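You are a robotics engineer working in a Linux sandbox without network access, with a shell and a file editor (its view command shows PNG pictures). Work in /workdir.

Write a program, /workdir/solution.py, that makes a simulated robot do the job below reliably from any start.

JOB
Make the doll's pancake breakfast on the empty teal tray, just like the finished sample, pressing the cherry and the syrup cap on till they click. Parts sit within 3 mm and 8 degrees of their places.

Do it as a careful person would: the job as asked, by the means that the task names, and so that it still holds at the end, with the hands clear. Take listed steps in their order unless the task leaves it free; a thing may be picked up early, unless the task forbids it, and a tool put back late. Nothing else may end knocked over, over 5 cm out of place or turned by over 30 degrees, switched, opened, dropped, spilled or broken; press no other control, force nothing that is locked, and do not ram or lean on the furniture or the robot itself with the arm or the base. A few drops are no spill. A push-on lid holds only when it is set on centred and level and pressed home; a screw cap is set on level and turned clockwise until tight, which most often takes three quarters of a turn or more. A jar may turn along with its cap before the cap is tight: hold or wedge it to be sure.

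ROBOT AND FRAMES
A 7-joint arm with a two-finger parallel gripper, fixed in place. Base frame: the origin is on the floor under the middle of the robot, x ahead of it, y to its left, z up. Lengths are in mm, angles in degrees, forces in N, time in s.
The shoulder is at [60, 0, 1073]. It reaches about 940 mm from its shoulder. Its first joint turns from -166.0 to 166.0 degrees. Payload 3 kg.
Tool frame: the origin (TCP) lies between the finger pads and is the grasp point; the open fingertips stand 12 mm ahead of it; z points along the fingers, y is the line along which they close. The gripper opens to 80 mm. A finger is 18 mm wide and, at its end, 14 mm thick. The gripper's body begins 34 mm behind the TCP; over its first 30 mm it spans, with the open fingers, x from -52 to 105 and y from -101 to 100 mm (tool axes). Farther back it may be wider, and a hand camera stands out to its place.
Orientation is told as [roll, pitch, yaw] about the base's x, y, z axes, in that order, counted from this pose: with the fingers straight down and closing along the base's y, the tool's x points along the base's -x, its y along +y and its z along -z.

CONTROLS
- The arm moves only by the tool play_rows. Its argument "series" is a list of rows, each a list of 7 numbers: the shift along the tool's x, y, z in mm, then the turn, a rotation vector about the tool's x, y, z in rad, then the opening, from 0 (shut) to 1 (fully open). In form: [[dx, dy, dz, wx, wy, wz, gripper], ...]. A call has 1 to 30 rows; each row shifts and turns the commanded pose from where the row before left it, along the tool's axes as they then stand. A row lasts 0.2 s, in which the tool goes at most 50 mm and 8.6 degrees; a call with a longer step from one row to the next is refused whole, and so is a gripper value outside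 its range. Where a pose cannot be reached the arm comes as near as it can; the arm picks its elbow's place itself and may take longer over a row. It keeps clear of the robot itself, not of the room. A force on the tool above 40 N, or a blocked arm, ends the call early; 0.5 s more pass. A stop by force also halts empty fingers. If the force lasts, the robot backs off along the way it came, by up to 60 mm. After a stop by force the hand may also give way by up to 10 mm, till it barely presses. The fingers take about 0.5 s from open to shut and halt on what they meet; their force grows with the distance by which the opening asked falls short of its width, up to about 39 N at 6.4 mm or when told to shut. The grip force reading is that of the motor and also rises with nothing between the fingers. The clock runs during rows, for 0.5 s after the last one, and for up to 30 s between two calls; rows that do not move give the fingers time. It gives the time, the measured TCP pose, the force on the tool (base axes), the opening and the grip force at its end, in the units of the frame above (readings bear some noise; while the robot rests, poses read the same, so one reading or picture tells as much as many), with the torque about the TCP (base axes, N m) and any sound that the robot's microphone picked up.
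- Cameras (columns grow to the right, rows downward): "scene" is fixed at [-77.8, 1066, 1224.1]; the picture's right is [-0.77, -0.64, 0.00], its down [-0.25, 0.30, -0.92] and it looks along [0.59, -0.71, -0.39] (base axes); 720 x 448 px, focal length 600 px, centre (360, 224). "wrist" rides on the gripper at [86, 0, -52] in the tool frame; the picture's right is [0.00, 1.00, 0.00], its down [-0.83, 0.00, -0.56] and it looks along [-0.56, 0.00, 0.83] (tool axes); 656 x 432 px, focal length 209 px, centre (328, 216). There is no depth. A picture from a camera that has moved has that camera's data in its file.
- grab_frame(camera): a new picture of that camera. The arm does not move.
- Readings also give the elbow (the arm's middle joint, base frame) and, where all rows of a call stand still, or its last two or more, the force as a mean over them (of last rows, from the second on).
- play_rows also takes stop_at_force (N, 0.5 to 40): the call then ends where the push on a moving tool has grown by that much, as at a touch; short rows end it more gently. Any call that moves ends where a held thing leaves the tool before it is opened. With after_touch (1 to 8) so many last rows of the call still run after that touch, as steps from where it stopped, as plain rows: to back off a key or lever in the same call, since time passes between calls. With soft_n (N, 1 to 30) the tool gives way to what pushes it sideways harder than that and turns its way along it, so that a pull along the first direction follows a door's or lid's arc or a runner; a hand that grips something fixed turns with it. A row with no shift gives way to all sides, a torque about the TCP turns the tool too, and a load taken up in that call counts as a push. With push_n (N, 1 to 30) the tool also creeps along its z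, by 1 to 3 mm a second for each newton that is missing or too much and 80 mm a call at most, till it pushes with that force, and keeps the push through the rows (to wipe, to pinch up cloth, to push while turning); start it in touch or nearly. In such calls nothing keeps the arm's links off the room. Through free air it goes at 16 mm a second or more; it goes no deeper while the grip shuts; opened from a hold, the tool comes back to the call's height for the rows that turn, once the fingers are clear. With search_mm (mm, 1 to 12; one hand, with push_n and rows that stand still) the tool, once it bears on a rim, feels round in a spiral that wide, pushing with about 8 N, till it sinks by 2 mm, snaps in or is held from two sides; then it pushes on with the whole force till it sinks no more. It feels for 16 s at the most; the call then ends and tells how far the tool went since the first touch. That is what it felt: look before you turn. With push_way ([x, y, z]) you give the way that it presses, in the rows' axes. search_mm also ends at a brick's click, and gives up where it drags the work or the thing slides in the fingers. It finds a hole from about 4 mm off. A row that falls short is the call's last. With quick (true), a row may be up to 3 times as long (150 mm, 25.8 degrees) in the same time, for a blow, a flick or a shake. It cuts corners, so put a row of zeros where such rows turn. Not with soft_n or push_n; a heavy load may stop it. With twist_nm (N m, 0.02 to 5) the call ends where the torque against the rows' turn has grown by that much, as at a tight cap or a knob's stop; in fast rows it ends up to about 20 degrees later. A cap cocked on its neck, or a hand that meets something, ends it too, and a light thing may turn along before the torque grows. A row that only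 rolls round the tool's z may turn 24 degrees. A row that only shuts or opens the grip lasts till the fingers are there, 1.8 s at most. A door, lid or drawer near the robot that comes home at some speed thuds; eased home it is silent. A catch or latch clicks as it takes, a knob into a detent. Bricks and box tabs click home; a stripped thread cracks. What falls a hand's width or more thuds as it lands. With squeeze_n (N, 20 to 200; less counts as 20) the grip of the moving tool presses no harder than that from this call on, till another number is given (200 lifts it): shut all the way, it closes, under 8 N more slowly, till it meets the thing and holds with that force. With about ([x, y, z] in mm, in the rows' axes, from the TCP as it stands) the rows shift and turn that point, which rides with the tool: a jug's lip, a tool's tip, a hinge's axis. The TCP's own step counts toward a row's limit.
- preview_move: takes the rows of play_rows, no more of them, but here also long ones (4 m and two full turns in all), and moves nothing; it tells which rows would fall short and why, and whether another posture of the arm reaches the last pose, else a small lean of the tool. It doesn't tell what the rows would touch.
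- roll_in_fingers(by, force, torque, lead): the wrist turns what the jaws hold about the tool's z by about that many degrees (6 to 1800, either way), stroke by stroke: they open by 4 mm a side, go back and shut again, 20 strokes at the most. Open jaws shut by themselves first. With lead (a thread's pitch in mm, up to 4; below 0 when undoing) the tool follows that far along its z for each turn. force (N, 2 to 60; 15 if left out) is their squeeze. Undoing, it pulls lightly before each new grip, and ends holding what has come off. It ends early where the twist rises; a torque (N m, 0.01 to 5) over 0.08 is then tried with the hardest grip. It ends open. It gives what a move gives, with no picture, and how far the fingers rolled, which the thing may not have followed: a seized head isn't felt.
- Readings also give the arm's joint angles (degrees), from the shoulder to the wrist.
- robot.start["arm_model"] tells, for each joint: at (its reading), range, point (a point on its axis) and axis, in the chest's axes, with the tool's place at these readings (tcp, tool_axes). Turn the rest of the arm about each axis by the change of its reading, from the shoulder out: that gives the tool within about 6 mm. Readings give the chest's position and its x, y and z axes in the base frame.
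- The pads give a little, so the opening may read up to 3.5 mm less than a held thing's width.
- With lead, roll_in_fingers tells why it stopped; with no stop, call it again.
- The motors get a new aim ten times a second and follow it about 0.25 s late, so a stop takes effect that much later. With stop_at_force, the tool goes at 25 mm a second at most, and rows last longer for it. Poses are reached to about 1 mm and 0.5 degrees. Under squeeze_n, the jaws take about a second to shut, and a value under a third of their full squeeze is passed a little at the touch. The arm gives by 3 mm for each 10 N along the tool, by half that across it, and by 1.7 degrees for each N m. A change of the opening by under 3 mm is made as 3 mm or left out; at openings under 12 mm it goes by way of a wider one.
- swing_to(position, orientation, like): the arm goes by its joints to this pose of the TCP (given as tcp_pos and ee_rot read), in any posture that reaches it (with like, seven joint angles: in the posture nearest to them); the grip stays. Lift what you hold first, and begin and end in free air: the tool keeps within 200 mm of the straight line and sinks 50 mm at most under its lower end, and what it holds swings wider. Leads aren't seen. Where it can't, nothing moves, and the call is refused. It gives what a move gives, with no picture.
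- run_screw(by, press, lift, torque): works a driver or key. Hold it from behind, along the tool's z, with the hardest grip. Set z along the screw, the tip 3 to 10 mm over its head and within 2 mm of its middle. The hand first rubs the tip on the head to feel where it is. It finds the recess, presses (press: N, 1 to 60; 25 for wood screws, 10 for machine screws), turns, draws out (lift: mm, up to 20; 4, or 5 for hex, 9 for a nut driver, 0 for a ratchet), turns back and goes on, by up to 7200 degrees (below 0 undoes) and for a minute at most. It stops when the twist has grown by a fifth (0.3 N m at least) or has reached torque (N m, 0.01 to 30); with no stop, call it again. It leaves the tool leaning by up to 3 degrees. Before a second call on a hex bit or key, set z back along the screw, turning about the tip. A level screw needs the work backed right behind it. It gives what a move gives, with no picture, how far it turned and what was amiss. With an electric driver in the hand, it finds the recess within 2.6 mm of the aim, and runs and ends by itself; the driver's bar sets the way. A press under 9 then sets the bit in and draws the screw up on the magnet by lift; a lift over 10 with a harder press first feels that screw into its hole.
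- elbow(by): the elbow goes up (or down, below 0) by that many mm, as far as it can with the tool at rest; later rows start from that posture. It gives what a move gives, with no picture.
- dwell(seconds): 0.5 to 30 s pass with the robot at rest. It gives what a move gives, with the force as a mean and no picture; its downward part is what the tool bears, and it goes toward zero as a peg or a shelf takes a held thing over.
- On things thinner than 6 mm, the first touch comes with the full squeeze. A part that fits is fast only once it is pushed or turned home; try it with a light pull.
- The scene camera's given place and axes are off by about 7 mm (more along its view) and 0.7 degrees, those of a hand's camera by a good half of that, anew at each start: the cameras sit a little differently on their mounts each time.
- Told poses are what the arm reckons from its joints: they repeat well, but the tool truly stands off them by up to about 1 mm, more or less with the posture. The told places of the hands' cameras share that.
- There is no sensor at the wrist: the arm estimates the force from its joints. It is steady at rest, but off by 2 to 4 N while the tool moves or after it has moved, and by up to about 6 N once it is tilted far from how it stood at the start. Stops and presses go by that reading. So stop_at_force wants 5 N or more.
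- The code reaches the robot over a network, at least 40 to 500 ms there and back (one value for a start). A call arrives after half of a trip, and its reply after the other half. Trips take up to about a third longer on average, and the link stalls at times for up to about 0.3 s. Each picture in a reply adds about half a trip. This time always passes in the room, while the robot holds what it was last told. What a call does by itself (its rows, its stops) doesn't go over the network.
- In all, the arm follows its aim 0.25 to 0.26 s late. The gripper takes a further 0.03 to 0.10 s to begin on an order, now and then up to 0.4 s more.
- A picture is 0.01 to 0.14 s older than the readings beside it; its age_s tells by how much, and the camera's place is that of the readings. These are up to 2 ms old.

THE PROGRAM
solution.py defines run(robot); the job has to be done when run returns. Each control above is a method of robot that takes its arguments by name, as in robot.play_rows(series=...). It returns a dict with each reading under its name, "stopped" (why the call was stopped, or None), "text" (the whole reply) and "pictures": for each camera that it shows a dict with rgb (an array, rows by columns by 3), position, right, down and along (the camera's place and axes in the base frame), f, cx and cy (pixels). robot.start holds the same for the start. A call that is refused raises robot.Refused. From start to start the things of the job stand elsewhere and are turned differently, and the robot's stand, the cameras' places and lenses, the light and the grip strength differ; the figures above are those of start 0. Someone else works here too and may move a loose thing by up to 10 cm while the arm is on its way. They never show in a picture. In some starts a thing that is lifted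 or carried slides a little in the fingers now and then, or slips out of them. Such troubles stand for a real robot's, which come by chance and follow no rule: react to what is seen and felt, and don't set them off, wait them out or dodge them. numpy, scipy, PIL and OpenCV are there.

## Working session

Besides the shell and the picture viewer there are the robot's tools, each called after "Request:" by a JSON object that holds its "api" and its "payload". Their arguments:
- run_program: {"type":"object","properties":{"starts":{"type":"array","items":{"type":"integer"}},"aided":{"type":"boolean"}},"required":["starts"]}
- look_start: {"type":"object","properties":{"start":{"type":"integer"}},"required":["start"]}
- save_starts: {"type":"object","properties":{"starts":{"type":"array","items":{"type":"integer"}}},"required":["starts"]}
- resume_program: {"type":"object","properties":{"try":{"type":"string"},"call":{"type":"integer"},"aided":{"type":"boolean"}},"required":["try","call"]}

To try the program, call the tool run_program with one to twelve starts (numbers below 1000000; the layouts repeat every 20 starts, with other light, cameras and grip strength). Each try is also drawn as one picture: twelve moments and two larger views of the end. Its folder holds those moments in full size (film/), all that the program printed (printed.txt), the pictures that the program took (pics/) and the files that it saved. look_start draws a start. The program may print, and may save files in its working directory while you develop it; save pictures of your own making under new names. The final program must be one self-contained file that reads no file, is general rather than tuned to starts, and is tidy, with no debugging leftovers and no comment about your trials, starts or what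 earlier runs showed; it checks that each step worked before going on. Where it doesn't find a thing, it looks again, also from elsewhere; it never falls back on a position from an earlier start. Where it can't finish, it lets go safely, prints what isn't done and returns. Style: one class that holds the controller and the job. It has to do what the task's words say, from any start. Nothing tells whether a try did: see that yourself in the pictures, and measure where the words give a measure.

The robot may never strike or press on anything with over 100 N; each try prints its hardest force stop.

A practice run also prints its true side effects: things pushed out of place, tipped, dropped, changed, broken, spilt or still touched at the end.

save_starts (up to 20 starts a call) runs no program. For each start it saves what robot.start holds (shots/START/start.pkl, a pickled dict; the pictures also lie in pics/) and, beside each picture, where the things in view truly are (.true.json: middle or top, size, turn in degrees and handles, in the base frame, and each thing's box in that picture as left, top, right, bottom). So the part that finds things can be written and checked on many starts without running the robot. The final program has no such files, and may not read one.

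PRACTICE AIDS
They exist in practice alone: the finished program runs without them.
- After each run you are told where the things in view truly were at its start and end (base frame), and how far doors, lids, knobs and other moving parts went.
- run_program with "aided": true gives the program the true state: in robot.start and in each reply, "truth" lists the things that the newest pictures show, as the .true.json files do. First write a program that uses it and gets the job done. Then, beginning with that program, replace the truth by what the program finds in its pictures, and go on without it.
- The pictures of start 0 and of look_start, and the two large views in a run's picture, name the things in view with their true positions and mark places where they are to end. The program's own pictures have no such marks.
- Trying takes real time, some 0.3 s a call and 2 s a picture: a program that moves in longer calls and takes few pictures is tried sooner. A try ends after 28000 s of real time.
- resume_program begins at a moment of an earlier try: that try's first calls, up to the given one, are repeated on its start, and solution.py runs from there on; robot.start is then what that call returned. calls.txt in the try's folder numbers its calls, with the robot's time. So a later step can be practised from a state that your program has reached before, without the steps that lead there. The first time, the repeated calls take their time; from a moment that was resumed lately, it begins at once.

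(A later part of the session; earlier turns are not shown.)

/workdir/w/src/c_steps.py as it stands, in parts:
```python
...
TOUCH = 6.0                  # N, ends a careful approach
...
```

Request:
{"api": "run_program", "payload": {"starts": [101,122,143,164,185,206,227,248,269,290,311,333], "aided": true}}

```text
start 101: the program ran to its end; ended at 859 s after 361 calls; force stops 0; side effects: none; picture: runs/017_start101/film.png
truly, at the start (base frame, mm): doll breakfast tray middle [417.0, 544.0, 799.0], turned -45.0 degrees; large foam pancake middle [295.0, 659.0, 764.0], turned -52.0 degrees; large foam pancake middle [641.0, 364.0, 764.0], turned 105.0 degrees; medium foam pancake middle [673.0, 239.0, 764.0], turned -117.0 degrees; medium foam pancake middle [197.0, 562.0, 764.0], turned -46.0 degrees; small foam pancake middle [572.0, 410.0, 764.0], turned -38.0 degrees; small foam pancake middle [395.0, 398.0, 764.0], turned -35.0 degrees; foam cream swirl middle [271.0, 523.0, 765.0], turned 102.0 degrees; toy strawberry middle [522.0, 424.0, 770.0], turned 130.0 degrees; toy strawberry middle [415.0, 345.0, 770.0], turned 28.0 degrees; toy strawberry middle [471.0, 396.0, 770.0], turned -63.0 degrees; doll egg cup middle [592.0, 218.0, 770.0], turned 21.0 degrees; toy egg middle [379.0, 448.0, 771.0], turned 67.0 degrees; toy juice tumbler middle [316.0, 456.0, 776.0], turned 128.0 degrees; toy syrup bottle middle [717.0, 296.0, 781.0], turned -10.0 degrees; toy cherry middle [115.0, 632.0, 768.0], turned -72.0 degrees
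truly, at the end (base frame, mm): doll breakfast tray middle [417.0, 544.0, 799.0], turned -45.0 degrees; large foam pancake middle [378.0, 584.0, 782.0], turned -40.0 degrees; large foam pancake middle [345.0, 608.0, 778.0], turned -70.0 degrees; medium foam pancake middle [673.0, 239.0, 764.0], turned -117.0 degrees; medium foam pancake middle [197.0, 562.0, 764.0], turned -46.0 degrees; small foam pancake middle [572.0, 410.0, 764.0], turned -38.0 degrees; small foam pancake middle [395.0, 398.0, 764.0], turned -35.0 degrees; foam cream swirl middle [271.0, 523.0, 765.0], turned 102.0 degrees; toy strawberry middle [421.0, 480.0, 781.0], turned -35.0 degrees; toy strawberry middle [446.0, 454.0, 781.0], turned -111.0 degrees; toy strawberry middle [395.0, 505.0, 781.0], turned 73.0 degrees; doll egg cup middle [455.0, 511.0, 779.0], turned -18.0 degrees; toy egg middle [454.0, 510.0, 791.0], turned -36.0 degrees; toy juice tumbler middle [505.0, 514.0, 785.0], turned 5.0 degrees; toy syrup bottle middle [457.0, 562.0, 790.0], turned -47.0 degrees; toy cherry middle [115.0, 632.0, 768.0], turned -72.0 degrees
the large pancake slipped out
no large pancake was found
the arm was held up (fell short)
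no syrup cap was found
not done: ['large pancake', 'medium pancake', 'medium pancake', 'small pancake', 'small pancake', 'cream', 'cherry', 'syrup cap']
JUDGE ['large pancake [-0.9,0.7,5.0] tilt 11 yaw 5.0', 'large pancake [-0.9,0.7,-3.0] tilt 11 yaw 5.0', 'medium pancake [-113.3,-142.8,-29.0] tilt 0 yaw -1.0', 'medium pancake [-113.3,-142.8,-37.0] tilt 0 yaw -1.0', 'small pancake [142.7,-118.8,-45.0] tilt 0 yaw 10.0', 'small pancake [142.7,-118.8,-53.0] tilt 0 yaw 10.0', 'cream [-33.4,-118.1,-61.0] tilt 0 yaw 147.0', 'cherry [-220.8,-151.3,-71.0] tilt 0 yaw -27.0'] 276.9 t=858 pics=112

start 122: the program ran to its end; ended at 599 s after 306 calls; force stops 0; side effects: none; picture: runs/017_start122/film.png
truly, at the start (base frame, mm): doll breakfast tray middle [488.0, 332.0, 799.0], turned -45.0 degrees; large foam pancake middle [361.0, 435.0, 764.0], turned -46.0 degrees; large foam pancake middle [701.0, 56.0, 764.0], turned -134.0 degrees; medium foam pancake middle [767.0, 104.0, 764.0], turned -141.0 degrees; medium foam pancake middle [305.0, 315.0, 764.0], turned -75.0 degrees; small foam pancake middle [548.0, 163.0, 764.0], turned 120.0 degrees; small foam pancake middle [433.0, 185.0, 764.0], turned -110.0 degrees; foam cream swirl middle [377.0, 297.0, 765.0], turned 64.0 degrees; toy strawberry middle [378.0, 222.0, 770.0], turned 109.0 degrees; toy strawberry middle [597.0, 139.0, 770.0], turned -43.0 degrees; toy strawberry middle [426.0, 256.0, 770.0], turned -138.0 degrees; doll egg cup middle [636.0, 70.0, 770.0], turned 134.0 degrees; toy egg middle [557.0, 43.0, 771.0], turned -128.0 degrees; toy juice tumbler middle [713.0, 181.0, 776.0], turned -150.0 degrees; toy syrup bottle middle [798.0, 13.0, 781.0], turned -165.0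 degrees; toy cherry middle [186.0, 378.0, 768.0], turned -124.0 degrees
truly, at the end (base frame, mm): doll breakfast tray middle [488.0, 332.0, 799.0], turned -45.0 degrees; large foam pancake middle [449.0, 372.0, 785.0], turned -22.0 degrees; large foam pancake middle [449.0, 371.0, 777.0], turned -71.0 degrees; medium foam pancake middle [767.0, 104.0, 764.0], turned -141.0 degrees; medium foam pancake middle [305.0, 315.0, 764.0], turned -75.0 degrees; small foam pancake middle [548.0, 163.0, 764.0], turned 120.0 degrees; small foam pancake middle [433.0, 185.0, 764.0], turned -110.0 degrees; foam cream swirl middle [377.0, 297.0, 765.0], turned 64.0 degrees; toy strawberry middle [466.0, 293.0, 781.0], turned -115.0 degrees; toy strawberry middle [517.0, 242.0, 781.0], turned -133.0 degrees; toy strawberry middle [492.0, 268.0, 781.0], turned 102.0 degrees; doll egg cup middle [525.0, 299.0, 779.0], turned -60.0 degrees; toy egg middle [524.0, 297.0, 791.0], turned 150.0 degrees; toy juice tumbler middle [576.0, 301.0, 785.0], turned 134.0 degrees; toy syrup bottle middle [528.0, 349.0, 790.0], turned -42.0 degrees; toy cherry middle [186.0, 378.0, 768.0], turned -124.0 degrees
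the large pancake slipped out
no large pancake was found
not done: ['large pancake', 'medium pancake', 'medium pancake', 'small pancake', 'small pancake', 'cream', 'cherry']
JUDGE ['egg [0.2,-1.3,0.0] tilt 28 yaw -165.0', 'medium pancake [-62.4,-141.4,-29.0] tilt 0 yaw -30.0', 'medium pancake [-62.4,-141.4,-37.0] tilt 0 yaw -30.0', 'small pancake [120.1,-142.8,-45.0] tilt 0 yaw -65.0', 'small pancake [120.1,-142.8,-53.0] tilt 0 yaw -65.0', 'cream [1.3,-103.2,-61.0] tilt 0 yaw 109.0', 'cherry [-191.1,-181.0,-71.0] tilt 0 yaw -79.0'] 272.6 t=599 pics=91

start 143: the program ran to its end; ended at 742 s after 432 calls; force stops 0; side effects: none; picture: runs/017_start143/film.png
truly, at the start (base frame, mm): doll breakfast tray middle [419.0, 478.0, 799.0], turned -46.0 degrees; large foam pancake middle [285.0, 582.0, 764.0], turned -32.0 degrees; large foam pancake middle [423.0, 299.0, 764.0], turned -25.0 degrees; medium foam pancake middle [578.0, 301.0, 764.0], turned 26.0 degrees; medium foam pancake middle [267.0, 406.0, 764.0], turned 121.0 degrees; small foam pancake middle [701.0, 285.0, 764.0], turned 53.0 degrees; small foam pancake middle [506.0, 323.0, 764.0], turned -132.0 degrees; foam cream swirl middle [351.0, 321.0, 765.0], turned -43.0 degrees; toy strawberry middle [198.0, 461.0, 770.0], turned -90.0 degrees; toy strawberry middle [350.0, 623.0, 770.0], turned -168.0 degrees; toy strawberry middle [556.0, 370.0, 770.0], turned 124.0 degrees; doll egg cup middle [568.0, 145.0, 770.0], turned 90.0 degrees; toy egg middle [716.0, 124.0, 771.0], turned -124.0 degrees; toy juice tumbler middle [493.0, 231.0, 776.0], turned 53.0 degrees; toy syrup bottle middle [645.0, 262.0, 781.0], turned -19.0 degrees; toy cherry middle [335.0, 413.0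, 768.0], turned -26.0 degrees
truly, at the end (base frame, mm): doll breakfast tray middle [419.0, 478.0, 799.0], turned -46.0 degrees; large foam pancake middle [381.0, 518.0, 785.0], turned -22.0 degrees; large foam pancake middle [381.0, 518.0, 777.0], turned 19.0 degrees; medium foam pancake middle [381.0, 518.0, 801.0], turned 88.0 degrees; medium foam pancake middle [381.0, 519.0, 793.0], turned 137.0 degrees; small foam pancake middle [381.0, 518.0, 809.0], turned 108.0 degrees; small foam pancake middle [381.0, 518.0, 817.0], turned -81.0 degrees; foam cream swirl middle [381.0, 518.0, 826.0], turned -12.0 degrees; toy strawberry middle [446.0, 387.0, 781.0], turned 106.0 degrees; toy strawberry middle [396.0, 440.0, 781.0], turned -21.0 degrees; toy strawberry middle [421.0, 414.0, 781.0], turned -4.0 degrees; doll egg cup middle [454.0, 444.0, 779.0], turned 158.0 degrees; toy egg middle [455.0, 444.0, 791.0], turned 143.0 degrees; toy juice tumbler middle [506.0, 445.0, 785.0], turned -115.0 degrees; toy syrup bottle middle [460.0, 495.0, 790.0], turned -49.0 degrees; toy cherry middle [381.0, 518.0, 840.0], turned 17.0 degrees
the tray had been moved
not done: []
JUDGE [] 1.5 t=742 pics=105

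start 164: the program ran to its end; ended at 812 s after 461 calls; force stops 1, the hardest at 40 N; side effects: none; picture: runs/017_start164/film.png
truly, at the start (base frame, mm): doll breakfast tray middle [382.0, 439.0, 799.0], turned -45.0 degrees; large foam pancake middle [300.0, 583.0, 764.0], turned -30.0 degrees; large foam pancake middle [619.0, 46.0, 764.0], turned 35.0 degrees; medium foam pancake middle [377.0, 229.0, 764.0], turned 138.0 degrees; medium foam pancake middle [213.0, 505.0, 764.0], turned 54.0 degrees; small foam pancake middle [517.0, 331.0, 764.0], turned -69.0 degrees; small foam pancake middle [446.0, 172.0, 764.0], turned 36.0 degrees; foam cream swirl middle [198.0, 384.0, 765.0], turned -79.0 degrees; toy strawberry middle [453.0, 271.0, 770.0], turned -35.0 degrees; toy strawberry middle [273.0, 309.0, 770.0], turned 145.0 degrees; toy strawberry middle [253.0, 409.0, 770.0], turned 52.0 degrees; doll egg cup middle [650.0, 258.0, 770.0], turned -177.0 degrees; toy egg middle [683.0, 182.0, 771.0], turned 34.0 degrees; toy juice tumbler middle [547.0, 203.0, 776.0], turned 3.0 degrees; toy syrup bottle middle [678.0, 92.0, 781.0], turned -76.0 degrees; toy cherry middle [145.0, 482.0, 768.0], turned -87.0 degrees
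truly, at the end (base frame, mm): doll breakfast tray middle [382.0, 440.0, 799.0], turned -45.0 degrees; large foam pancake middle [344.0, 479.0, 777.0], turned 1.0 degrees; large foam pancake middle [344.0, 479.0, 785.0], turned 109.0 degrees; medium foam pancake middle [344.0, 479.0, 801.0], turned -169.0 degrees; medium foam pancake middle [344.0, 479.0, 793.0], turned 59.0 degrees; small foam pancake middle [344.0, 479.0, 809.0], turned -26.0 degrees; small foam pancake middle [343.0, 479.0, 817.0], turned 100.0 degrees; foam cream swirl middle [344.0, 479.0, 826.0], turned -71.0 degrees; toy strawberry middle [360.0, 402.0, 781.0], turned 116.0 degrees; toy strawberry middle [411.0, 350.0, 781.0], turned -7.0 degrees; toy strawberry middle [386.0, 375.0, 781.0], turned -99.0 degrees; doll egg cup middle [420.0, 405.0, 779.0], turned 142.0 degrees; toy egg middle [419.0, 406.0, 791.0], turned -60.0 degrees; toy juice tumbler middle [469.0, 407.0, 785.0], turned -80.0 degrees; toy syrup bottle middle [422.0, 457.0, 790.0], turned -44.0 degrees; toy cherry middle [344.0, 479.0, 840.0], turned -84.0 degrees
the syrup bottle does not show clearly
not done: []
JUDGE [] 2.2 t=811 pics=112

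start 185: the program ran to its end; ended at 759 s after 439 calls; force stops 0; side effects: none; picture: runs/017_start185/film.png
truly, at the start (base frame, mm): doll breakfast tray middle [577.0, 457.0, 799.0], turned -45.0 degrees; large foam pancake middle [454.0, 404.0, 764.0], turned -66.0 degrees; large foam pancake middle [584.0, 254.0, 764.0], turned -50.0 degrees; medium foam pancake middle [722.0, 197.0, 764.0], turned -125.0 degrees; medium foam pancake middle [436.0, 549.0, 764.0], turned 0.0 degrees; small foam pancake middle [876.0, 252.0, 764.0], turned -84.0 degrees; small foam pancake middle [816.0, 76.0, 764.0], turned -14.0 degrees; foam cream swirl middle [486.0, 614.0, 765.0], turned -72.0 degrees; toy strawberry middle [497.0, 304.0, 770.0], turned 166.0 degrees; toy strawberry middle [687.0, 354.0, 770.0], turned -28.0 degrees; toy strawberry middle [544.0, 340.0, 770.0], turned -31.0 degrees; doll egg cup middle [853.0, 163.0, 770.0], turned 121.0 degrees; toy egg middle [715.0, 281.0, 771.0], turned 80.0 degrees; toy juice tumbler middle [758.0, 113.0, 776.0], turned 179.0 degrees; toy syrup bottle middle [648.0, 321.0, 781.0], turned -91.0 degrees; toy cherry middle [407.0, 473.0, 768.0], turned 34.0 degrees
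truly, at the end (base frame, mm): doll breakfast tray middle [577.0, 457.0, 799.0], turned -45.0 degrees; large foam pancake middle [538.0, 496.0, 777.0], turned -32.0 degrees; large foam pancake middle [538.0, 496.0, 785.0], turned 5.0 degrees; medium foam pancake middle [538.0, 496.0, 793.0], turned -60.0 degrees; medium foam pancake middle [538.0, 496.0, 801.0], turned 9.0 degrees; small foam pancake middle [538.0, 496.0, 817.0], turned -128.0 degrees; small foam pancake middle [538.0, 496.0, 809.0], turned 60.0 degrees; foam cream swirl middle [538.0, 496.0, 826.0], turned -92.0 degrees; toy strawberry middle [607.0, 368.0, 781.0], turned 25.0 degrees; toy strawberry middle [555.0, 418.0, 781.0], turned 111.0 degrees; toy strawberry middle [581.0, 393.0, 781.0], turned -165.0 degrees; doll egg cup middle [614.0, 424.0, 779.0], turned -108.0 degrees; toy egg middle [613.0, 424.0, 791.0], turned -21.0 degrees; toy juice tumbler middle [665.0, 427.0, 785.0], turned 111.0 degrees; toy syrup bottle middle [617.0, 475.0, 790.0], turned -43.0 degrees; toy cherry middle [538.0, 496.0, 840.0], turned 87.0 degrees
the arm was held up (fell short)
no syrup cap was found
not done: ['syrup cap']
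JUDGE [] 1.3 t=759 pics=121

start 206: the program ran to its end; ended at 955 s after 498 calls; force stops 0; side effects: none; picture: runs/017_start206/film.png
truly, at the start (base frame, mm): doll breakfast tray middle [577.0, 470.0, 799.0], turned -45.0 degrees; large foam pancake middle [417.0, 555.0, 764.0], turned -45.0 degrees; large foam pancake middle [748.0, 187.0, 764.0], turned -45.0 degrees; medium foam pancake middle [766.0, 279.0, 764.0], turned -114.0 degrees; medium foam pancake middle [415.0, 409.0, 764.0], turned -44.0 degrees; small foam pancake middle [878.0, 243.0, 764.0], turned 39.0 degrees; small foam pancake middle [689.0, 338.0, 764.0], turned -99.0 degrees; foam cream swirl middle [517.0, 370.0, 765.0], turned 55.0 degrees; toy strawberry middle [642.0, 290.0, 770.0], turned -8.0 degrees; toy strawberry middle [510.0, 600.0, 770.0], turned -14.0 degrees; toy strawberry middle [683.0, 227.0, 770.0], turned -44.0 degrees; doll egg cup middle [535.0, 273.0, 770.0], turned 32.0 degrees; toy egg middle [483.0, 284.0, 771.0], turned 101.0 degrees; toy juice tumbler middle [896.0, 181.0, 776.0], turned -34.0 degrees; toy syrup bottle middle [700.0, 149.0, 781.0], turned -168.0 degrees; toy cherry middle [464.0, 619.0, 768.0], turned -171.0 degrees
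truly, at the end (base frame, mm): doll breakfast tray middle [577.0, 472.0, 799.0], turned -45.0 degrees; large foam pancake middle [539.0, 510.0, 785.0], turned -20.0 degrees; large foam pancake middle [538.0, 511.0, 777.0], turned 21.0 degrees; medium foam pancake middle [539.0, 510.0, 793.0], turned -54.0 degrees; medium foam pancake middle [538.0, 510.0, 801.0], turned -15.0 degrees; small foam pancake middle [539.0, 510.0, 817.0], turned -19.0 degrees; small foam pancake middle [538.0, 510.0, 809.0], turned -44.0 degrees; foam cream swirl middle [538.0, 511.0, 826.0], turned 99.0 degrees; toy strawberry middle [581.0, 408.0, 781.0], turned -142.0 degrees; toy strawberry middle [606.0, 381.0, 781.0], turned -172.0 degrees; toy strawberry middle [555.0, 433.0, 781.0], turned 113.0 degrees; doll egg cup middle [614.0, 439.0, 779.0], turned -16.0 degrees; toy egg middle [614.0, 438.0, 791.0], turned -11.0 degrees; toy juice tumbler middle [664.0, 441.0, 785.0], turned 85.0 degrees; toy syrup bottle middle [617.0, 489.0, 790.0], turned -45.0 degrees; toy cherry middle [538.0, 510.0, 840.0], turned 172.0 degrees
the fingers missed the small pancake
the small pancake slipped out
the arm was held up (fell short)
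no syrup cap was found
not done: ['syrup cap']
JUDGE [] 1.3 t=955 pics=136

start 227: the program ran to its end; ended at 798 s after 440 calls; force stops 1, the hardest at 40 N; side effects: none; picture: runs/017_start227/film.png
truly, at the start (base frame, mm): doll breakfast tray middle [453.0, 438.0, 799.0], turned -45.0 degrees; large foam pancake middle [335.0, 557.0, 764.0], turned -88.0 degrees; large foam pancake middle [426.0, 300.0, 764.0], turned -48.0 degrees; medium foam pancake middle [672.0, 228.0, 764.0], turned 20.0 degrees; medium foam pancake middle [258.0, 471.0, 764.0], turned -38.0 degrees; small foam pancake middle [762.0, 186.0, 764.0], turned -21.0 degrees; small foam pancake middle [587.0, 127.0, 764.0], turned 70.0 degrees; foam cream swirl middle [368.0, 369.0, 765.0], turned -38.0 degrees; toy strawberry middle [561.0, 184.0, 770.0], turned 46.0 degrees; toy strawberry middle [494.0, 202.0, 770.0], turned 15.0 degrees; toy strawberry middle [546.0, 273.0, 770.0], turned 42.0 degrees; doll egg cup middle [305.0, 366.0, 770.0], turned 56.0 degrees; toy egg middle [471.0, 242.0, 771.0], turned -92.0 degrees; toy juice tumbler middle [621.0, 340.0, 776.0], turned -151.0 degrees; toy syrup bottle middle [636.0, 86.0, 781.0], turned -54.0 degrees; toy cherry middle [413.0, 601.0, 768.0], turned 111.0 degrees
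truly, at the end (base frame, mm): doll breakfast tray middle [453.0, 439.0, 799.0], turned -45.0 degrees; large foam pancake middle [414.0, 478.0, 785.0], turned -67.0 degrees; large foam pancake middle [414.0, 478.0, 777.0], turned -5.0 degrees; medium foam pancake middle [414.0, 478.0, 801.0], turned 79.0 degrees; medium foam pancake middle [414.0, 478.0, 793.0], turned -22.0 degrees; small foam pancake middle [414.0, 478.0, 809.0], turned 49.0 degrees; small foam pancake middle [414.0, 478.0, 817.0], turned 146.0 degrees; foam cream swirl middle [414.0, 478.0, 826.0], turned 24.0 degrees; toy strawberry middle [430.0, 400.0, 781.0], turned -154.0 degrees; toy strawberry middle [456.0, 374.0, 781.0], turned -107.0 degrees; toy strawberry middle [482.0, 349.0, 781.0], turned -86.0 degrees; doll egg cup middle [490.0, 405.0, 779.0], turned -17.0 degrees; toy egg middle [490.0, 405.0, 791.0], turned 161.0 degrees; toy juice tumbler middle [541.0, 407.0, 785.0], turned 119.0 degrees; toy syrup bottle middle [492.0, 456.0, 790.0], turned -45.0 degrees; toy cherry middle [414.0, 478.0, 840.0], turned -5.0 degrees
the syrup bottle does not show clearly
the arm was held up (fell short)
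no syrup cap was found
not done: ['syrup cap']
JUDGE [] 1.2 t=798 pics=123

start 248: the program crashed; ended at 751 s after 395 calls; force stops 1, the hardest at 40 N; side effects: none; picture: runs/017_start248/film.png
truly, at the start (base frame, mm): doll breakfast tray middle [495.0, 389.0, 799.0], turned -42.0 degrees; large foam pancake middle [392.0, 544.0, 764.0], turned -73.0 degrees; large foam pancake middle [516.0, 191.0, 764.0], turned -45.0 degrees; medium foam pancake middle [755.0, 125.0, 764.0], turned -148.0 degrees; medium foam pancake middle [275.0, 418.0, 764.0], turned -6.0 degrees; small foam pancake middle [698.0, 189.0, 764.0], turned -152.0 degrees; small foam pancake middle [768.0, 228.0, 764.0], turned 156.0 degrees; foam cream swirl middle [472.0, 239.0, 765.0], turned 109.0 degrees; toy strawberry middle [585.0, 279.0, 770.0], turned -48.0 degrees; toy strawberry middle [656.0, 284.0, 770.0], turned 36.0 degrees; toy strawberry middle [381.0, 267.0, 770.0], turned -179.0 degrees; doll egg cup middle [638.0, 34.0, 770.0], turned -48.0 degrees; toy egg middle [415.0, 333.0, 771.0], turned 73.0 degrees; toy juice tumbler middle [725.0, 52.0, 776.0], turned -42.0 degrees; toy syrup bottle middle [582.0, 166.0, 781.0], turned -157.0 degrees; toy cherry middle [359.0, 319.0, 768.0], turned -165.0 degrees
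truly, at the end (base frame, mm): doll breakfast tray middle [495.0, 389.0, 799.0], turned -42.0 degrees; large foam pancake middle [455.0, 426.0, 785.0], turned -48.0 degrees; large foam pancake middle [454.0, 426.0, 777.0], turned 15.0 degrees; medium foam pancake middle [454.0, 427.0, 793.0], turned -75.0 degrees; medium foam pancake middle [454.0, 427.0, 801.0], turned 25.0 degrees; small foam pancake middle [455.0, 426.0, 809.0], turned -87.0 degrees; small foam pancake middle [454.0, 427.0, 817.0], turned -114.0 degrees; foam cream swirl middle [454.0, 427.0, 826.0], turned 162.0 degrees; toy strawberry middle [502.0, 326.0, 781.0], turned 152.0 degrees; toy strawberry middle [529.0, 301.0, 781.0], turned -95.0 degrees; toy strawberry middle [475.0, 350.0, 781.0], turned -38.0 degrees; doll egg cup middle [533.0, 358.0, 779.0], turned 35.0 degrees; toy egg middle [533.0, 358.0, 791.0], turned -28.0 degrees; toy juice tumbler middle [585.0, 362.0, 785.0], turned -101.0 degrees; toy syrup bottle middle [535.0, 409.0, 790.0], turned -42.0 degrees; toy cherry middle [455.0, 427.0, 840.0], turned -129.0 degrees
the arm was held up (fell short)
Traceback (most recent call last):
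  File "solution.py", line 977, in build
    self.place(step)
    ~~~~~~~~~~^^^^^^
  File "solution.py", line 916, in place
    self.press(on_tray(tray, step.seat) + kind.height * UP)
    ~~~~~~~~~~^^^^^^^^^^^^^^^^^^^^^^^^^^^^^^^^^^^^^^^^^^^^^
  File "solution.py", line 926, in press
    self.move(self.aim - 4.5 * UP, step=1, touch=force)
    ~~~~~~~~~^^^^^^^^^^^^^^^^^^^^^^^^^^^^^^^^^^^^^^^^^^
  File "solution.py", line 231, in move
    raise Trouble(f"the arm was held up ({stopped})")
<run_path>.Trouble: the arm was held up (fell short)

During handling of the above exception, another exception occurred:

Traceback (most recent call last):
  File "solution.py", line 1065, in run
    Dev(robot).run()
    ~~~~~~~~~~~~~~^^
  File "solution.py", line 1060, in run
    super().run()
    ~~~~~~~~~~~^^
  File "solution.py", line 993, in run
    self.build(step)
    ~~~~~~~~~~^^^^^^
  File "solution.py", line 984, in build
    self.recover()
    ~~~~~~~~~~~~^^
  File "solution.py", line 970, in recover
    self.rise()
    ~~~~~~~~~^^
  File "solution.py", line 238, in rise
    self.move(np.r_[self.aim[:2], self.tray[2] + height], step=step)
    ~~~~~~~~~^^^^^^^^^^^^^^^^^^^^^^^^^^^^^^^^^^^^^^^^^^^^^^^^^^^^^^^
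  File "solution.py", line 231, in move
    raise Trouble(f"the arm was held up ({stopped})")
<run_path>.Trouble: the arm was held up (fell short)

start 269: the program ran to its end; ended at 868 s after 426 calls; force stops 0; side effects: none; picture: runs/017_start269/film.png
truly, at the start (base frame, mm): doll breakfast tray middle [488.0, 403.0, 799.0], turned -45.0 degrees; large foam pancake middle [300.0, 430.0, 764.0], turned -65.0 degrees; large foam pancake middle [810.0, 163.0, 764.0], turned -72.0 degrees; medium foam pancake middle [616.0, 254.0, 764.0], turned 43.0 degrees; medium foam pancake middle [375.0, 281.0, 764.0], turned -102.0 degrees; small foam pancake middle [722.0, 41.0, 764.0], turned 147.0 degrees; small foam pancake middle [474.0, 213.0, 764.0], turned 19.0 degrees; foam cream swirl middle [351.0, 365.0, 765.0], turned -83.0 degrees; toy strawberry middle [539.0, 192.0, 770.0], turned -136.0 degrees; toy strawberry middle [446.0, 295.0, 770.0], turned -20.0 degrees; toy strawberry middle [649.0, 216.0, 770.0], turned -22.0 degrees; doll egg cup middle [594.0, 105.0, 770.0], turned -23.0 degrees; toy egg middle [661.0, 131.0, 771.0], turned 67.0 degrees; toy juice tumbler middle [593.0, 193.0, 776.0], turned -134.0 degrees; toy syrup bottle middle [693.0, 266.0, 781.0], turned 64.0 degrees; toy cherry middle [184.0, 523.0, 768.0], turned 93.0 degrees
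truly, at the end (base frame, mm): doll breakfast tray middle [488.0, 403.0, 799.0], turned -45.0 degrees; large foam pancake middle [450.0, 442.0, 785.0], turned -45.0 degrees; large foam pancake middle [449.0, 442.0, 777.0], turned -7.0 degrees; medium foam pancake middle [449.0, 443.0, 801.0], turned 67.0 degrees; medium foam pancake middle [449.0, 442.0, 793.0], turned -65.0 degrees; small foam pancake middle [449.0, 442.0, 809.0], turned -137.0 degrees; small foam pancake middle [449.0, 442.0, 817.0], turned 76.0 degrees; foam cream swirl middle [449.0, 442.0, 826.0], turned -56.0 degrees; toy strawberry middle [466.0, 364.0, 781.0], turned 25.0 degrees; toy strawberry middle [517.0, 313.0, 781.0], turned 173.0 degrees; toy strawberry middle [492.0, 339.0, 781.0], turned -152.0 degrees; doll egg cup middle [525.0, 369.0, 779.0], turned -50.0 degrees; toy egg middle [525.0, 369.0, 791.0], turned -20.0 degrees; toy juice tumbler middle [576.0, 372.0, 785.0], turned 149.0 degrees; toy syrup bottle middle [528.0, 421.0, 790.0], turned -43.0 degrees; toy cherry middle [449.0, 442.0, 840.0], turned 97.0 degrees
the medium pancake slipped out
not done: []
JUDGE [] 1.2 t=867 pics=113

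start 290: the program ran to its end; ended at 674 s after 384 calls; force stops 0; side effects: none; picture: runs/017_start290/film.png
truly, at the start (base frame, mm): doll breakfast tray middle [411.0, 406.0, 799.0], turned -46.0 degrees; large foam pancake middle [308.0, 527.0, 764.0], turned -125.0 degrees; large foam pancake middle [447.0, 202.0, 764.0], turned -19.0 degrees; medium foam pancake middle [608.0, 199.0, 764.0], turned -28.0 degrees; medium foam pancake middle [339.0, 309.0, 764.0], turned -66.0 degrees; small foam pancake middle [555.0, 124.0, 764.0], turned -70.0 degrees; small foam pancake middle [564.0, 324.0, 764.0], turned 91.0 degrees; foam cream swirl middle [237.0, 368.0, 765.0], turned 118.0 degrees; toy strawberry middle [295.0, 356.0, 770.0], turned -105.0 degrees; toy strawberry middle [417.0, 266.0, 770.0], turned 66.0 degrees; toy strawberry middle [256.0, 448.0, 770.0], turned 37.0 degrees; doll egg cup middle [747.0, 166.0, 770.0], turned 11.0 degrees; toy egg middle [475.0, 107.0, 771.0], turned -69.0 degrees; toy juice tumbler middle [668.0, 256.0, 776.0], turned -65.0 degrees; toy syrup bottle middle [545.0, 247.0, 781.0], turned 177.0 degrees; toy cherry middle [302.0, 258.0, 768.0], turned -48.0 degrees
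truly, at the end (base frame, mm): doll breakfast tray middle [411.0, 406.0, 799.0], turned -46.0 degrees; large foam pancake middle [373.0, 446.0, 777.0], turned -110.0 degrees; large foam pancake middle [373.0, 445.0, 785.0], turned 33.0 degrees; medium foam pancake middle [373.0, 445.0, 801.0], turned 17.0 degrees; medium foam pancake middle [374.0, 446.0, 793.0], turned -23.0 degrees; small foam pancake middle [373.0, 445.0, 809.0], turned -5.0 degrees; small foam pancake middle [373.0, 445.0, 817.0], turned 123.0 degrees; foam cream swirl middle [373.0, 446.0, 826.0], turned 135.0 degrees; toy strawberry middle [388.0, 368.0, 781.0], turned 25.0 degrees; toy strawberry middle [414.0, 342.0, 781.0], turned -72.0 degrees; toy strawberry middle [439.0, 316.0, 781.0], turned -121.0 degrees; doll egg cup middle [447.0, 372.0, 779.0], turned 81.0 degrees; toy egg middle [447.0, 373.0, 791.0], turned -164.0 degrees; toy juice tumbler middle [499.0, 374.0, 785.0], turned -148.0 degrees; toy syrup bottle middle [451.0, 423.0, 790.0], turned -45.0 degrees; toy cherry middle [373.0, 446.0, 840.0], turned -16.0 degrees
not done: []
JUDGE [] 1.6 t=674 pics=100

start 311: the program ran to its end; ended at 757 s after 433 calls; force stops 0; side effects: none; picture: runs/017_start311/film.png
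truly, at the start (base frame, mm): doll breakfast tray middle [348.0, 463.0, 799.0], turned -44.0 degrees; large foam pancake middle [288.0, 623.0, 764.0], turned 139.0 degrees; large foam pancake middle [481.0, 208.0, 764.0], turned 123.0 degrees; medium foam pancake middle [565.0, 114.0, 764.0], turned 150.0 degrees; medium foam pancake middle [129.0, 473.0, 764.0], turned 131.0 degrees; small foam pancake middle [495.0, 366.0, 764.0], turned -34.0 degrees; small foam pancake middle [439.0, 330.0, 764.0], turned 47.0 degrees; foam cream swirl middle [310.0, 265.0, 765.0], turned 119.0 degrees; toy strawberry middle [240.0, 383.0, 770.0], turned 165.0 degrees; toy strawberry middle [388.0, 285.0, 770.0], turned -93.0 degrees; toy strawberry middle [306.0, 373.0, 770.0], turned 36.0 degrees; doll egg cup middle [546.0, 187.0, 770.0], turned -125.0 degrees; toy egg middle [498.0, 276.0, 771.0], turned 168.0 degrees; toy juice tumbler middle [567.0, 321.0, 776.0], turned 103.0 degrees; toy syrup bottle middle [468.0, 134.0, 781.0], turned 126.0 degrees; toy cherry middle [196.0, 437.0, 768.0], turned 6.0 degrees
truly, at the end (base frame, mm): doll breakfast tray middle [347.0, 463.0, 799.0], turned -44.0 degrees; large foam pancake middle [308.0, 502.0, 785.0], turned 164.0 degrees; large foam pancake middle [308.0, 502.0, 777.0], turned 180.0 degrees; medium foam pancake middle [308.0, 502.0, 793.0], turned -157.0 degrees; medium foam pancake middle [308.0, 502.0, 801.0], turned 129.0 degrees; small foam pancake middle [308.0, 502.0, 809.0], turned 10.0 degrees; small foam pancake middle [308.0, 501.0, 817.0], turned 70.0 degrees; foam cream swirl middle [308.0, 501.0, 826.0], turned 145.0 degrees; toy strawberry middle [378.0, 374.0, 781.0], turned 5.0 degrees; toy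 strawberry middle [325.0, 424.0, 781.0], turned 50.0 degrees; toy strawberry middle [351.0, 399.0, 781.0], turned -66.0 degrees; doll egg cup middle [385.0, 430.0, 779.0], turned -163.0 degrees; toy egg middle [384.0, 430.0, 791.0], turned 58.0 degrees; toy juice tumbler middle [435.0, 433.0, 785.0], turned 9.0 degrees; toy syrup bottle middle [387.0, 481.0, 790.0], turned -45.0 degrees; toy cherry middle [308.0, 502.0, 840.0], turned 42.0 degrees
the bottle's label faces the wrong way
the fingers missed the medium pancake
not done: []
JUDGE [] 1.4 t=757 pics=108

start 333: the program ran to its end; ended at 883 s after 420 calls; force stops 0; side effects: none; picture: runs/017_start333/film.png
truly, at the start (base frame, mm): doll breakfast tray middle [454.0, 442.0, 799.0], turned -45.0 degrees; large foam pancake middle [275.0, 441.0, 764.0], turned -27.0 degrees; large foam pancake middle [504.0, 197.0, 764.0], turned -37.0 degrees; medium foam pancake middle [576.0, 245.0, 764.0], turned -148.0 degrees; medium foam pancake middle [326.0, 537.0, 764.0], turned 149.0 degrees; small foam pancake middle [561.0, 157.0, 764.0], turned 140.0 degrees; small foam pancake middle [694.0, 102.0, 764.0], turned -95.0 degrees; foam cream swirl middle [335.0, 339.0, 765.0], turned -138.0 degrees; toy strawberry middle [306.0, 376.0, 770.0], turned 19.0 degrees; toy strawberry middle [375.0, 593.0, 770.0], turned -6.0 degrees; toy strawberry middle [649.0, 39.0, 770.0], turned 161.0 degrees; doll egg cup middle [701.0, 220.0, 770.0], turned 92.0 degrees; toy egg middle [592.0, 78.0, 771.0], turned -159.0 degrees; toy juice tumbler middle [753.0, 133.0, 776.0], turned -42.0 degrees; toy syrup bottle middle [635.0, 301.0, 781.0], turned -93.0 degrees; toy cherry middle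 [170.0, 526.0, 768.0], turned -103.0 degrees
truly, at the end (base frame, mm): doll breakfast tray middle [454.0, 442.0, 799.0], turned -45.0 degrees; large foam pancake middle [414.0, 481.0, 785.0], turned -1.0 degrees; large foam pancake middle [414.0, 481.0, 777.0], turned -8.0 degrees; medium foam pancake middle [414.0, 481.0, 793.0], turned -91.0 degrees; medium foam pancake middle [415.0, 481.0, 801.0], turned 166.0 degrees; small foam pancake middle [414.0, 481.0, 817.0], turned -150.0 degrees; small foam pancake middle [415.0, 481.0, 809.0], turned -21.0 degrees; foam cream swirl middle [415.0, 480.0, 826.0], turned -105.0 degrees; toy strawberry middle [457.0, 377.0, 781.0], turned -133.0 degrees; toy strawberry middle [431.0, 403.0, 781.0], turned -136.0 degrees; toy strawberry middle [483.0, 352.0, 781.0], turned 57.0 degrees; doll egg cup middle [490.0, 408.0, 779.0], turned 56.0 degrees; toy egg middle [491.0, 408.0, 791.0], turned 116.0 degrees; toy juice tumbler middle [542.0, 411.0, 785.0], turned -113.0 degrees; toy syrup bottle middle [494.0, 460.0, 790.0], turned -43.0 degrees; toy cherry middle [415.0, 481.0, 840.0], turned -98.0 degrees
not done: []
JUDGE [] 1.2 t=882 pics=100
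```

```bash
cd /workdir/runs; cat > /workdir/w/mv.sh <<'E'
#!/bin/bash
awk -v a=$2 -v b=$3 '$1>=a && $1<=b' /workdir/runs/$1/moves.txt | sed -e 's/the force on the tool changed by as much as was asked; the commanded pose now lies on the row.s line, as far along as the tool got/TOUCH/' -e 's/(the readings are from after the stop); the commanded pose is now the measured one//' -e 's/, /,/g' -e 's/None//g' -e 's/\[\]//g' -e 's/  */ /g' | cut -c1-${4:-230}
E
chmod +x /workdir/w/mv.sh; for s in 101 185 206 227 248; do echo == $s; grep -A7 "hover step=syrup cap" 017_start$s/trace.txt | cut -c1-200 | grep -v -E "survey|judge"; done; for s in 122 143 164 269 290 311 333; do grep -A4 "hover step=syrup cap" 017_start$s/trace.txt | grep -E "down|press" | tr '\n' ' '; echo; done
```

```text
== 101
[304 p89 t689] hover step=syrup cap plan={cost=-9.68 room=3.03 lift=0 attitude=(39.78,0)} tray=[-0.1,0.0,-0.2,-0.0] marks=185 seen=([-4.2,-0.7,18.1],0.87) slide=0.75
[306 p89 t695] down left=1.16 clicked=False
[307 p89 t698] trouble text=the arm was held up (fell short)
[356 p111 t819] trouble text=no syrup cap was found
== 185
[381 p98 t624] hover step=syrup cap plan={cost=-9.71 room=3.03 lift=0 attitude=(40.46,0)} tray=[-0.1,0.3,-0.1,-0.0] marks=182 seen=([-3.6,0.2,18.2],0.67) slide=0.75
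[384 p98 t630] down left=2.26 clicked=False
[385 p98 t632] trouble text=the arm was held up (fell short)
[434 p120 t728] trouble text=no syrup cap was found
== 206
[441 p113 t808] hover step=syrup cap plan={cost=-9.71 room=3.03 lift=0 attitude=(26.17,0)} tray=[0.4,1.3,-0.0,-0.3] marks=164 seen=([-5.0,-0.2,18.9],0.67) slide=0.40
[443 p113 t813] down left=2.15 clicked=False
[444 p113 t815] trouble text=the arm was held up (fell short)
[493 p135 t920] trouble text=no syrup cap was found
== 227
[382 p100 t644] hover step=syrup cap plan={cost=-9.70 room=3.03 lift=0 attitude=(26.38,0)} tray=[0.5,0.4,-0.1,-0.1] marks=178 seen=([-5.1,-0.5,18.5],0.77) slide=0.27
[384 p100 t648] down left=2.11 clicked=False
[385 p100 t650] trouble text=the arm was held up (fell short)
[435 p122 t761] trouble text=no syrup cap was found
== 248
[382 p98 t724] hover step=syrup cap plan={cost=-9.73 room=3.03 lift=0 attitude=(40.75,0)} tray=[0.2,0.3,0.0,-0.1] marks=169 seen=([2.6,-0.1,13.8],0.60) slide=0.57
[385 p98 t731] down left=2.22 clicked=False
[386 p98 t733] press left=2.32 clicked=False
[392 p98 t745] top press left=1.32 clicked=False
[393 p98 t747] trouble text=the arm was held up (fell short)
[299 p89 t591] down left=1.45 clicked=True 
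[419 p103 t723] down left=1.95 clicked=False [420 p103 t725] press left=1.65 clicked=False [426 p103 t735] top press left=0.25 clicked=True 
[448 p110 t792] down left=3.04 clicked=False [449 p110 t794] press left=2.64 clicked=False [455 p110 t804] top press left=0.74 clicked=True 
[413 p111 t846] down left=2.15 clicked=False [414 p111 t848] press left=1.75 clicked=False [420 p111 t859] top press left=-0.15 clicked=True 
[376 p98 t664] down left=1.89 clicked=False [377 p98 t666] press left=0.79 clicked=True 
[421 p106 t740] down left=2.45 clicked=False [422 p106 t742] press left=1.95 clicked=False 
[408 p98 t861] down left=1.98 clicked=False [409 p98 t863] press left=1.58 clicked=False 
```

```bash
cd /workdir/runs; ../w/mv.sh 017_start185 381 387; echo; ../w/mv.sh 017_start248 382 396; echo; ../w/mv.sh 017_start311 419 426; echo; ../w/mv.sh 017_start164 446 457; echo; ../w/mv.sh 015_start16 417 422
```

```text
382 4 625.2 [616.1,475.8,832.4] [-0.2,-0.1,40.5] [-0.6,0.2,-0.8] 12.6 23.8 q -3.6 
383 12 6.0 628.3 [616.8,476.1,820.9] [-0.2,-0.1,40.5] [-1.2,0.8,-0.4] 12.6 24.2 q -3.5 stopped in row 12: TOUCH 
384 4 6.0 629.7 [617.3,476.0,820.6] [-0.2,-0.3,40.5] [-2.0,0.4,4.6] 12.6 23.9 q -3.4 
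385 6 12 631.5 [617.7,475.5,819.7] [0.2,-0.4,40.5] [-2.8,0.0,11.6] 12.6 23.2 q -3.2 ['heard: snap'] 
386 3 632.7 [616.4,474.9,827.7] [-0.2,0.2,40.4] [-1.3,-0.2,-2.2] 12.6 23.5 q -3.4 
387 30 6.0 635.1 [617.1,474.7,819.8] [0.2,0.5,40.4] [-1.3,-1.5,-1.2] 12.6 23.9 q -3.1 stopped in row 9: TOUCH 

383 4 726.0 [534.5,408.8,832.9] [-0.1,0.2,41.0] [-0.7,1.3,-0.3] 12.9 21.8 q 6.4 
384 12 6.0 729.2 [534.8,409.0,821.5] [-0.1,0.2,40.5] [-0.4,1.9,0.1] 12.9 21.4 q 6.2 stopped in row 12: TOUCH 
385 4 6.0 730.9 [535.0,409.1,821.4] [-0.1,0.2,40.5] [-0.2,2.1,0.1] 12.9 22.0 q 6.2 stopped in row 4: TOUCH 
386 6 12 732.9 [535.7,409.6,821.5] [-0.1,0.1,40.5] [-1.2,1.4,6.8] 12.9 21.5 q 6.2 
387 3 735.4 [535.6,409.4,821.8] [-0.1,0.2,40.5] [0.0,2.3,-1.6] 22.7 0.0 q 6.2 
388 4 737.0 [534.6,409.5,837.0] [-0.2,-0.3,41.0] [-0.9,1.2,-3.3] 22.7 0.1 q 6.5 
389 2 738.2 [533.8,408.8,839.2] [-0.2,-0.2,41.0] [0.1,1.3,-2.4] 22.7 0.1 q 6.5 
390 3 740.2 [533.8,408.8,839.1] [-0.2,-0.2,41.0] [-0.1,1.4,-2.3] 0.0 27.6 q 6.5 
391 8 6.0 742.8 [534.8,408.7,830.8] [0.2,0.0,40.6] [-0.4,1.1,-0.1] 0.0 28.0 q 6.6 stopped in row 8: TOUCH 
392 6 12 744.8 [535.1,409.1,830.4] [0.2,-0.1,40.6] [-1.0,0.7,6.9] 0.0 28.0 q 6.6 
393 6 20 746.8 [535.5,410.0,829.4] [0.2,-0.2,40.6] [-3.2,-0.5,15.3] 0.0 28.3 q 6.6 ['heard: snap'] 
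394 3 748.9 [535.7,409.7,829.8] [0.1,-0.2,40.6] [-0.9,-0.1,1.7] 8.1 0.3 q 6.6 
395 3 750.4 [534.7,409.0,872.2] [-0.4,0.0,41.1] [-0.8,1.2,-0.9] 8.1 0.0 q 7.1 

419 4 735.2 [387.1,481.5,832.8] [0.2,0.1,40.8] [0.8,2.6,0.8] 12.9 23.2 q -18.6 
420 12 6.0 738.1 [387.1,481.5,821.6] [0.2,0.1,40.8] [-1.1,1.5,1.7] 12.9 23.6 q -17.9 stopped in row 11: TOUCH 
421 4 6.0 739.6 [386.4,481.7,821.7] [-0.3,0.1,40.8] [2.6,0.9,2.2] 12.9 22.9 q -18.2 stopped in row 4: TOUCH 
422 6 12 741.5 [387.4,482.1,821.2] [0.3,-0.1,40.8] [1.4,0.8,9.1] 12.9 23.0 q -17.7 
423 3 743.4 [387.5,482.1,820.7] [0.2,0.1,40.8] [1.3,0.8,0.2] 22.9 0.1 q -17.6 
424 4 744.9 [386.2,481.5,836.9] [0.2,0.1,40.9] [0.4,1.3,0.5] 22.9 0.0 q -18.3 
425 2 746.0 [387.0,480.6,839.0] [0.2,0.1,40.8] [0.6,1.5,0.7] 22.9 0.1 q -18.4 
426 3 747.9 [386.6,480.5,838.9] [-0.2,-0.2,40.8] [-0.4,1.1,-0.9] 0.0 21.5 q -18.7 

446 4 786.9 [421.8,455.7,832.2] [0.1,0.1,26.6] [1.5,1.6,1.8] 13.0 20.7 q 15.4 
447 12 6.0 790.0 [422.1,456.4,820.8] [0.1,0.1,26.6] [0.9,1.0,2.3] 13.0 20.8 q 14.9 stopped in row 12: TOUCH 
448 5 6.0 791.6 [422.2,456.5,820.7] [0.0,0.1,26.6] [1.1,1.5,2.6] 13.0 21.6 q 14.9 stopped in row 4: TOUCH 
449 6 12 793.5 [422.2,456.7,820.3] [0.1,-0.1,26.6] [0.4,1.2,8.5] 13.0 21.6 q 14.8 
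450 3 795.4 [422.2,456.5,819.7] [0.1,0.1,26.6] [1.4,0.9,1.0] 23.0 0.0 q 14.9 
451 4 796.9 [422.0,456.4,836.5] [0.1,0.1,26.6] [3.0,-0.1,-0.1] 23.0 0.0 q 15.6 
452 2 798.0 [422.1,455.0,838.1] [0.1,0.1,26.6] [2.9,0.1,-0.5] 23.0 0.1 q 15.6 
453 3 799.9 [422.1,455.0,838.1] [0.0,0.1,26.6] [2.8,0.0,-0.5] 0.0 0.0 q 15.6 
454 8 6.0 802.2 [422.2,455.7,829.7] [0.1,0.1,26.6] [2.0,-0.9,4.2] 0.0 0.1 q 15.2 
455 6 12 804.1 [422.5,456.5,828.3] [-0.1,-0.4,26.5] [1.8,-1.0,10.3] 0.0 0.5 q 14.8 ['heard: snap'] 
456 4 805.7 [421.8,455.8,837.3] [-0.2,-0.2,26.5] [1.4,-0.1,-0.6] 0.0 0.1 q 15.3 
457 3 807.0 [422.0,455.6,876.3] [-0.2,-0.2,26.5] [2.3,0.0,1.5] 40.0 0.0 q 16.8 

418 4 891.5 [455.4,561.7,832.9] [0.0,0.0,39.8] [0.0,0.4,-1.4] 13.0 21.6 q -19.6 
419 12 6.0 894.8 [455.8,562.0,820.6] [0.1,-0.1,39.8] [0.2,0.5,3.7] 13.0 22.2 q -19.0 
420 11 12 897.9 [456.5,562.8,819.5] [0.1,-0.5,39.8] [-0.2,0.5,1.9] 13.0 21.6 q -18.8 stopped in row 11: TOUCH ['heard: snap'] 
421 3 899.6 [456.4,562.9,818.5] [0.1,-0.5,39.8] [1.3,2.1,-1.0] 23.1 0.0 q -18.7 
422 4 901.3 [456.5,563.3,838.3] [-0.2,0.1,39.8] [1.1,0.2,-1.6] 23.1 0.1 q -19.3 
```

```bash
cd /workdir/runs; grep -h "out of" */moves.txt | cut -c1-420 | head -8; grep -h -o "stopped in[^[]*" */moves.txt | sed 's/[0-9]\+/N/g' | sort | uniq -c | sort -rn | cut -c1-260
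```

```text
38 0 None 94.3 [161.3, 607.0, 912.2] [-0.4, 19.9, -99.4] [-0.9, 0.9, -0.5] 80.1 0.1 q 25.5 elbow None ['out of reach, approached as far as the arm can: row 1'] [] 
126 3 None 321.8 [467.7, 135.1, 871.3] [0.0, 39.7, 178.2] [-1.4, 2.3, -0.8] 33.0 0.0 q -63.1  None ['out of reach, approached as far as the arm can: row 1 (row 1: joint 6 at its end (1 is at the shoulder); short by 17.0 mm and 0.0 degrees)'] [] 
129 0 None 325.2 [467.8, 135.1, 879.6] [-0.1, 40.2, 178.1] [-1.7, 3.0, -0.3] 41.1 0.0 q -59.1 elbow None ['out of reach, approached as far as the arm can: row 1'] [] 
153 0 None 371.5 [436.4, 432.2, 879.3] [-0.1, -0.1, -15.9] [-1.1, 0.2, -0.5] 33.0 0.1 q 150.7 elbow None ['out of reach, approached as far as the arm can: row 1'] [] 
220 0 None 481.4 [377.7, 373.1, 879.9] [-0.2, -0.2, -45.4] [0.8, 1.2, -1.7] 27.0 0.2 q -38.6 elbow None ['out of reach, approached as far as the arm can: row 1'] [] 
242 0 None 515.5 [384.6, 429.5, 879.5] [0.1, 9.9, -36.8] [-1.5, 0.6, -0.9] 32.7 0.0 q -27.8 elbow None ['out of reach, approached as far as the arm can: row 1'] [] 
264 0 None 551.0 [385.9, 428.8, 879.5] [0.0, 0.0, -32.2] [-0.9, 1.4, -0.4] 24.0 0.0 q -30.2 elbow None ['out of reach, approached as far as the arm can: row 1'] [] 
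250 0 None 746.0 [635.0, 300.6, 880.0] [-0.1, 40.0, -17.4] [-1.0, -2.5, 1.0] 40.3 0.1 q -15.9 elbow None ['out of reach, approached as far as the arm can: row 1'] [] 
    385 stopped in row N: the force on the tool changed by as much as was asked; the commanded pose now lies on the row's line, as far along as the tool got  
    107 stopped in row N: the force on the tool changed by as much as was asked; the commanded pose now lies on the row's line, as far along as the tool got 
     75 stopped in row N: the held thing left the tool; the commanded pose is now the measured one  
      7 stopped in row N: the held thing left the tool; the commanded pose is now the measured one 
      4 stopped in row N: the force on the tool passed its limit at N N (the readings are from after the stop); the commanded pose is now the measured one  
      1 stopped in row N: the force on the tool passed its limit at N N (the readings are from after the stop); the commanded pose is now the measured one 
```

```bash
cd /workdir/runs; for s in 101 122 206 269 311; do echo == $s; grep -B4 -A1 -E "trouble text=the (fingers missed|.* slipped)" 017_start$s/trace.txt | cut -c1-200; done
```

```text
== 101
[199 p56 t422] near foot=[640.7,364.0,760.8] kind=large pancake scores=(1.00,1.00)
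[206 p57 t436] picked yaw=None foot=[0.9,0.0,13.4] seen=([4.9,-0.2,9.6],0.39) w=46.20 f=2.40
[209 p58 t443] hover step=large pancake plan={cost=1.07 room=2.40 lift=21.00 attitude=(126.42,0)} tray=[-0.3,0.1,-0.2,-0.0] marks=149 seen=([6.7,-0.0,6.7],0.47) slide=-1.34
[212 p58 t450] down left=63.57 clicked=False
[218 p58 t462] trouble text=the large pancake slipped out
[220 p58 t466] grasp kind=large pancake at=[294.4,658.2,760.6] score=0.98 room=19.67 att=(115.39,0)
== 122
[191 p54 t349] grasp kind=large pancake at=[701.4,55.0,760.3] score=1.00 room=49.41 att=(49.89,0)
[198 p56 t359] near foot=[701.2,55.2,760.4] kind=large pancake scores=(1.00,1.00)
[204 p57 t368] picked yaw=None foot=[0.4,-0.0,13.0] seen=([0.0,-0.4,11.8],0.93) w=46.20 f=3.30
[207 p58 t375] hover step=large pancake plan={cost=1.03 room=3.00 lift=22.00 attitude=(123.60,0)} tray=[-0.2,-0.0,-0.3,0.0] marks=154 seen=([2.1,-0.1,10.7],0.84) slide=0.30
[210 p58 t385] trouble text=the large pancake slipped out
[212 p58 t388] grasp kind=large pancake at=[360.8,434.4,760.3] score=0.94 room=10.84 att=(100.29,0)
== 206
[288 p73 t531] down left=0.11 clicked=False
[292 p74 t535] check off=[-0.1,0.0,0.0] score=0.69 marks=144 clicked=False
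[292 p74 t535] grasp kind=small pancake at=[878.2,242.7,760.6] score=1.00 room=50.00 att=(196.51,30)
[298 p76 t546] near foot=[878.0,242.9,760.6] kind=small pancake scores=(1.00,1.00)
[304 p76 t556] trouble text=the fingers missed the small pancake
[306 p76 t559] grasp kind=small pancake at=[878.0,242.9,760.3] score=1.00 room=50.00 att=(161.53,40)
[311 p78 t564] near foot=[878.2,242.5,760.3] kind=small pancake scores=(1.00,1.00)
[318 p79 t575] picked yaw=None foot=[-10.4,-0.0,11.8] seen=([-9.0,-0.4,10.7],0.98) w=29.60 f=2.80
[319 p79 t576] trouble text=the small pancake slipped out
[321 p79 t579] grasp kind=small pancake at=[688.9,338.2,760.7] score=0.97 room=13.92 att=(73.26,0)
== 269
[257 p69 t517] check off=[-0.6,-0.2,0.0] score=0.56 marks=148 clicked=False
[257 p69 t517] grasp kind=medium pancake at=[615.8,253.9,760.7] score=1.00 room=18.81 att=(69.54,0)
[264 p71 t528] near foot=[615.4,254.1,760.8] kind=medium pancake scores=(1.00,1.00)
[270 p72 t539] picked yaw=None foot=[1.0,0.0,13.1] seen=([0.2,0.0,12.5],1.00) w=38.50 f=4.30
[271 p72 t542] trouble text=the medium pancake slipped out
[293 p82 t590] survey cpu=25.58 n=6 samples=([-323.3,0.6,-9.4]) clutter=89 loose=((small pa,1.00,[421,-90]),(small pa,0.98,[125,-144]),(cream,0.92,[-70,-124]),(syrup ca,0.89,[74,-145]),(cherry,0.80,[-
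== 311
[256 p69 t473] down left=12.23 clicked=False
[260 p70 t477] check off=[-0.5,0.0,0.0] score=0.62 marks=147 clicked=False
[260 p70 t477] grasp kind=medium pancake at=[564.7,114.3,760.2] score=0.97 room=50.00 att=(57.77,0)
[266 p72 t485] near foot=[565.1,114.4,760.3] kind=medium pancake scores=(1.00,1.00)
[272 p72 t495] trouble text=the fingers missed the medium pancake
[274 p72 t498] grasp kind=medium pancake at=[565.1,114.4,760.2] score=1.00 room=50.00 att=(87.77,0)
```

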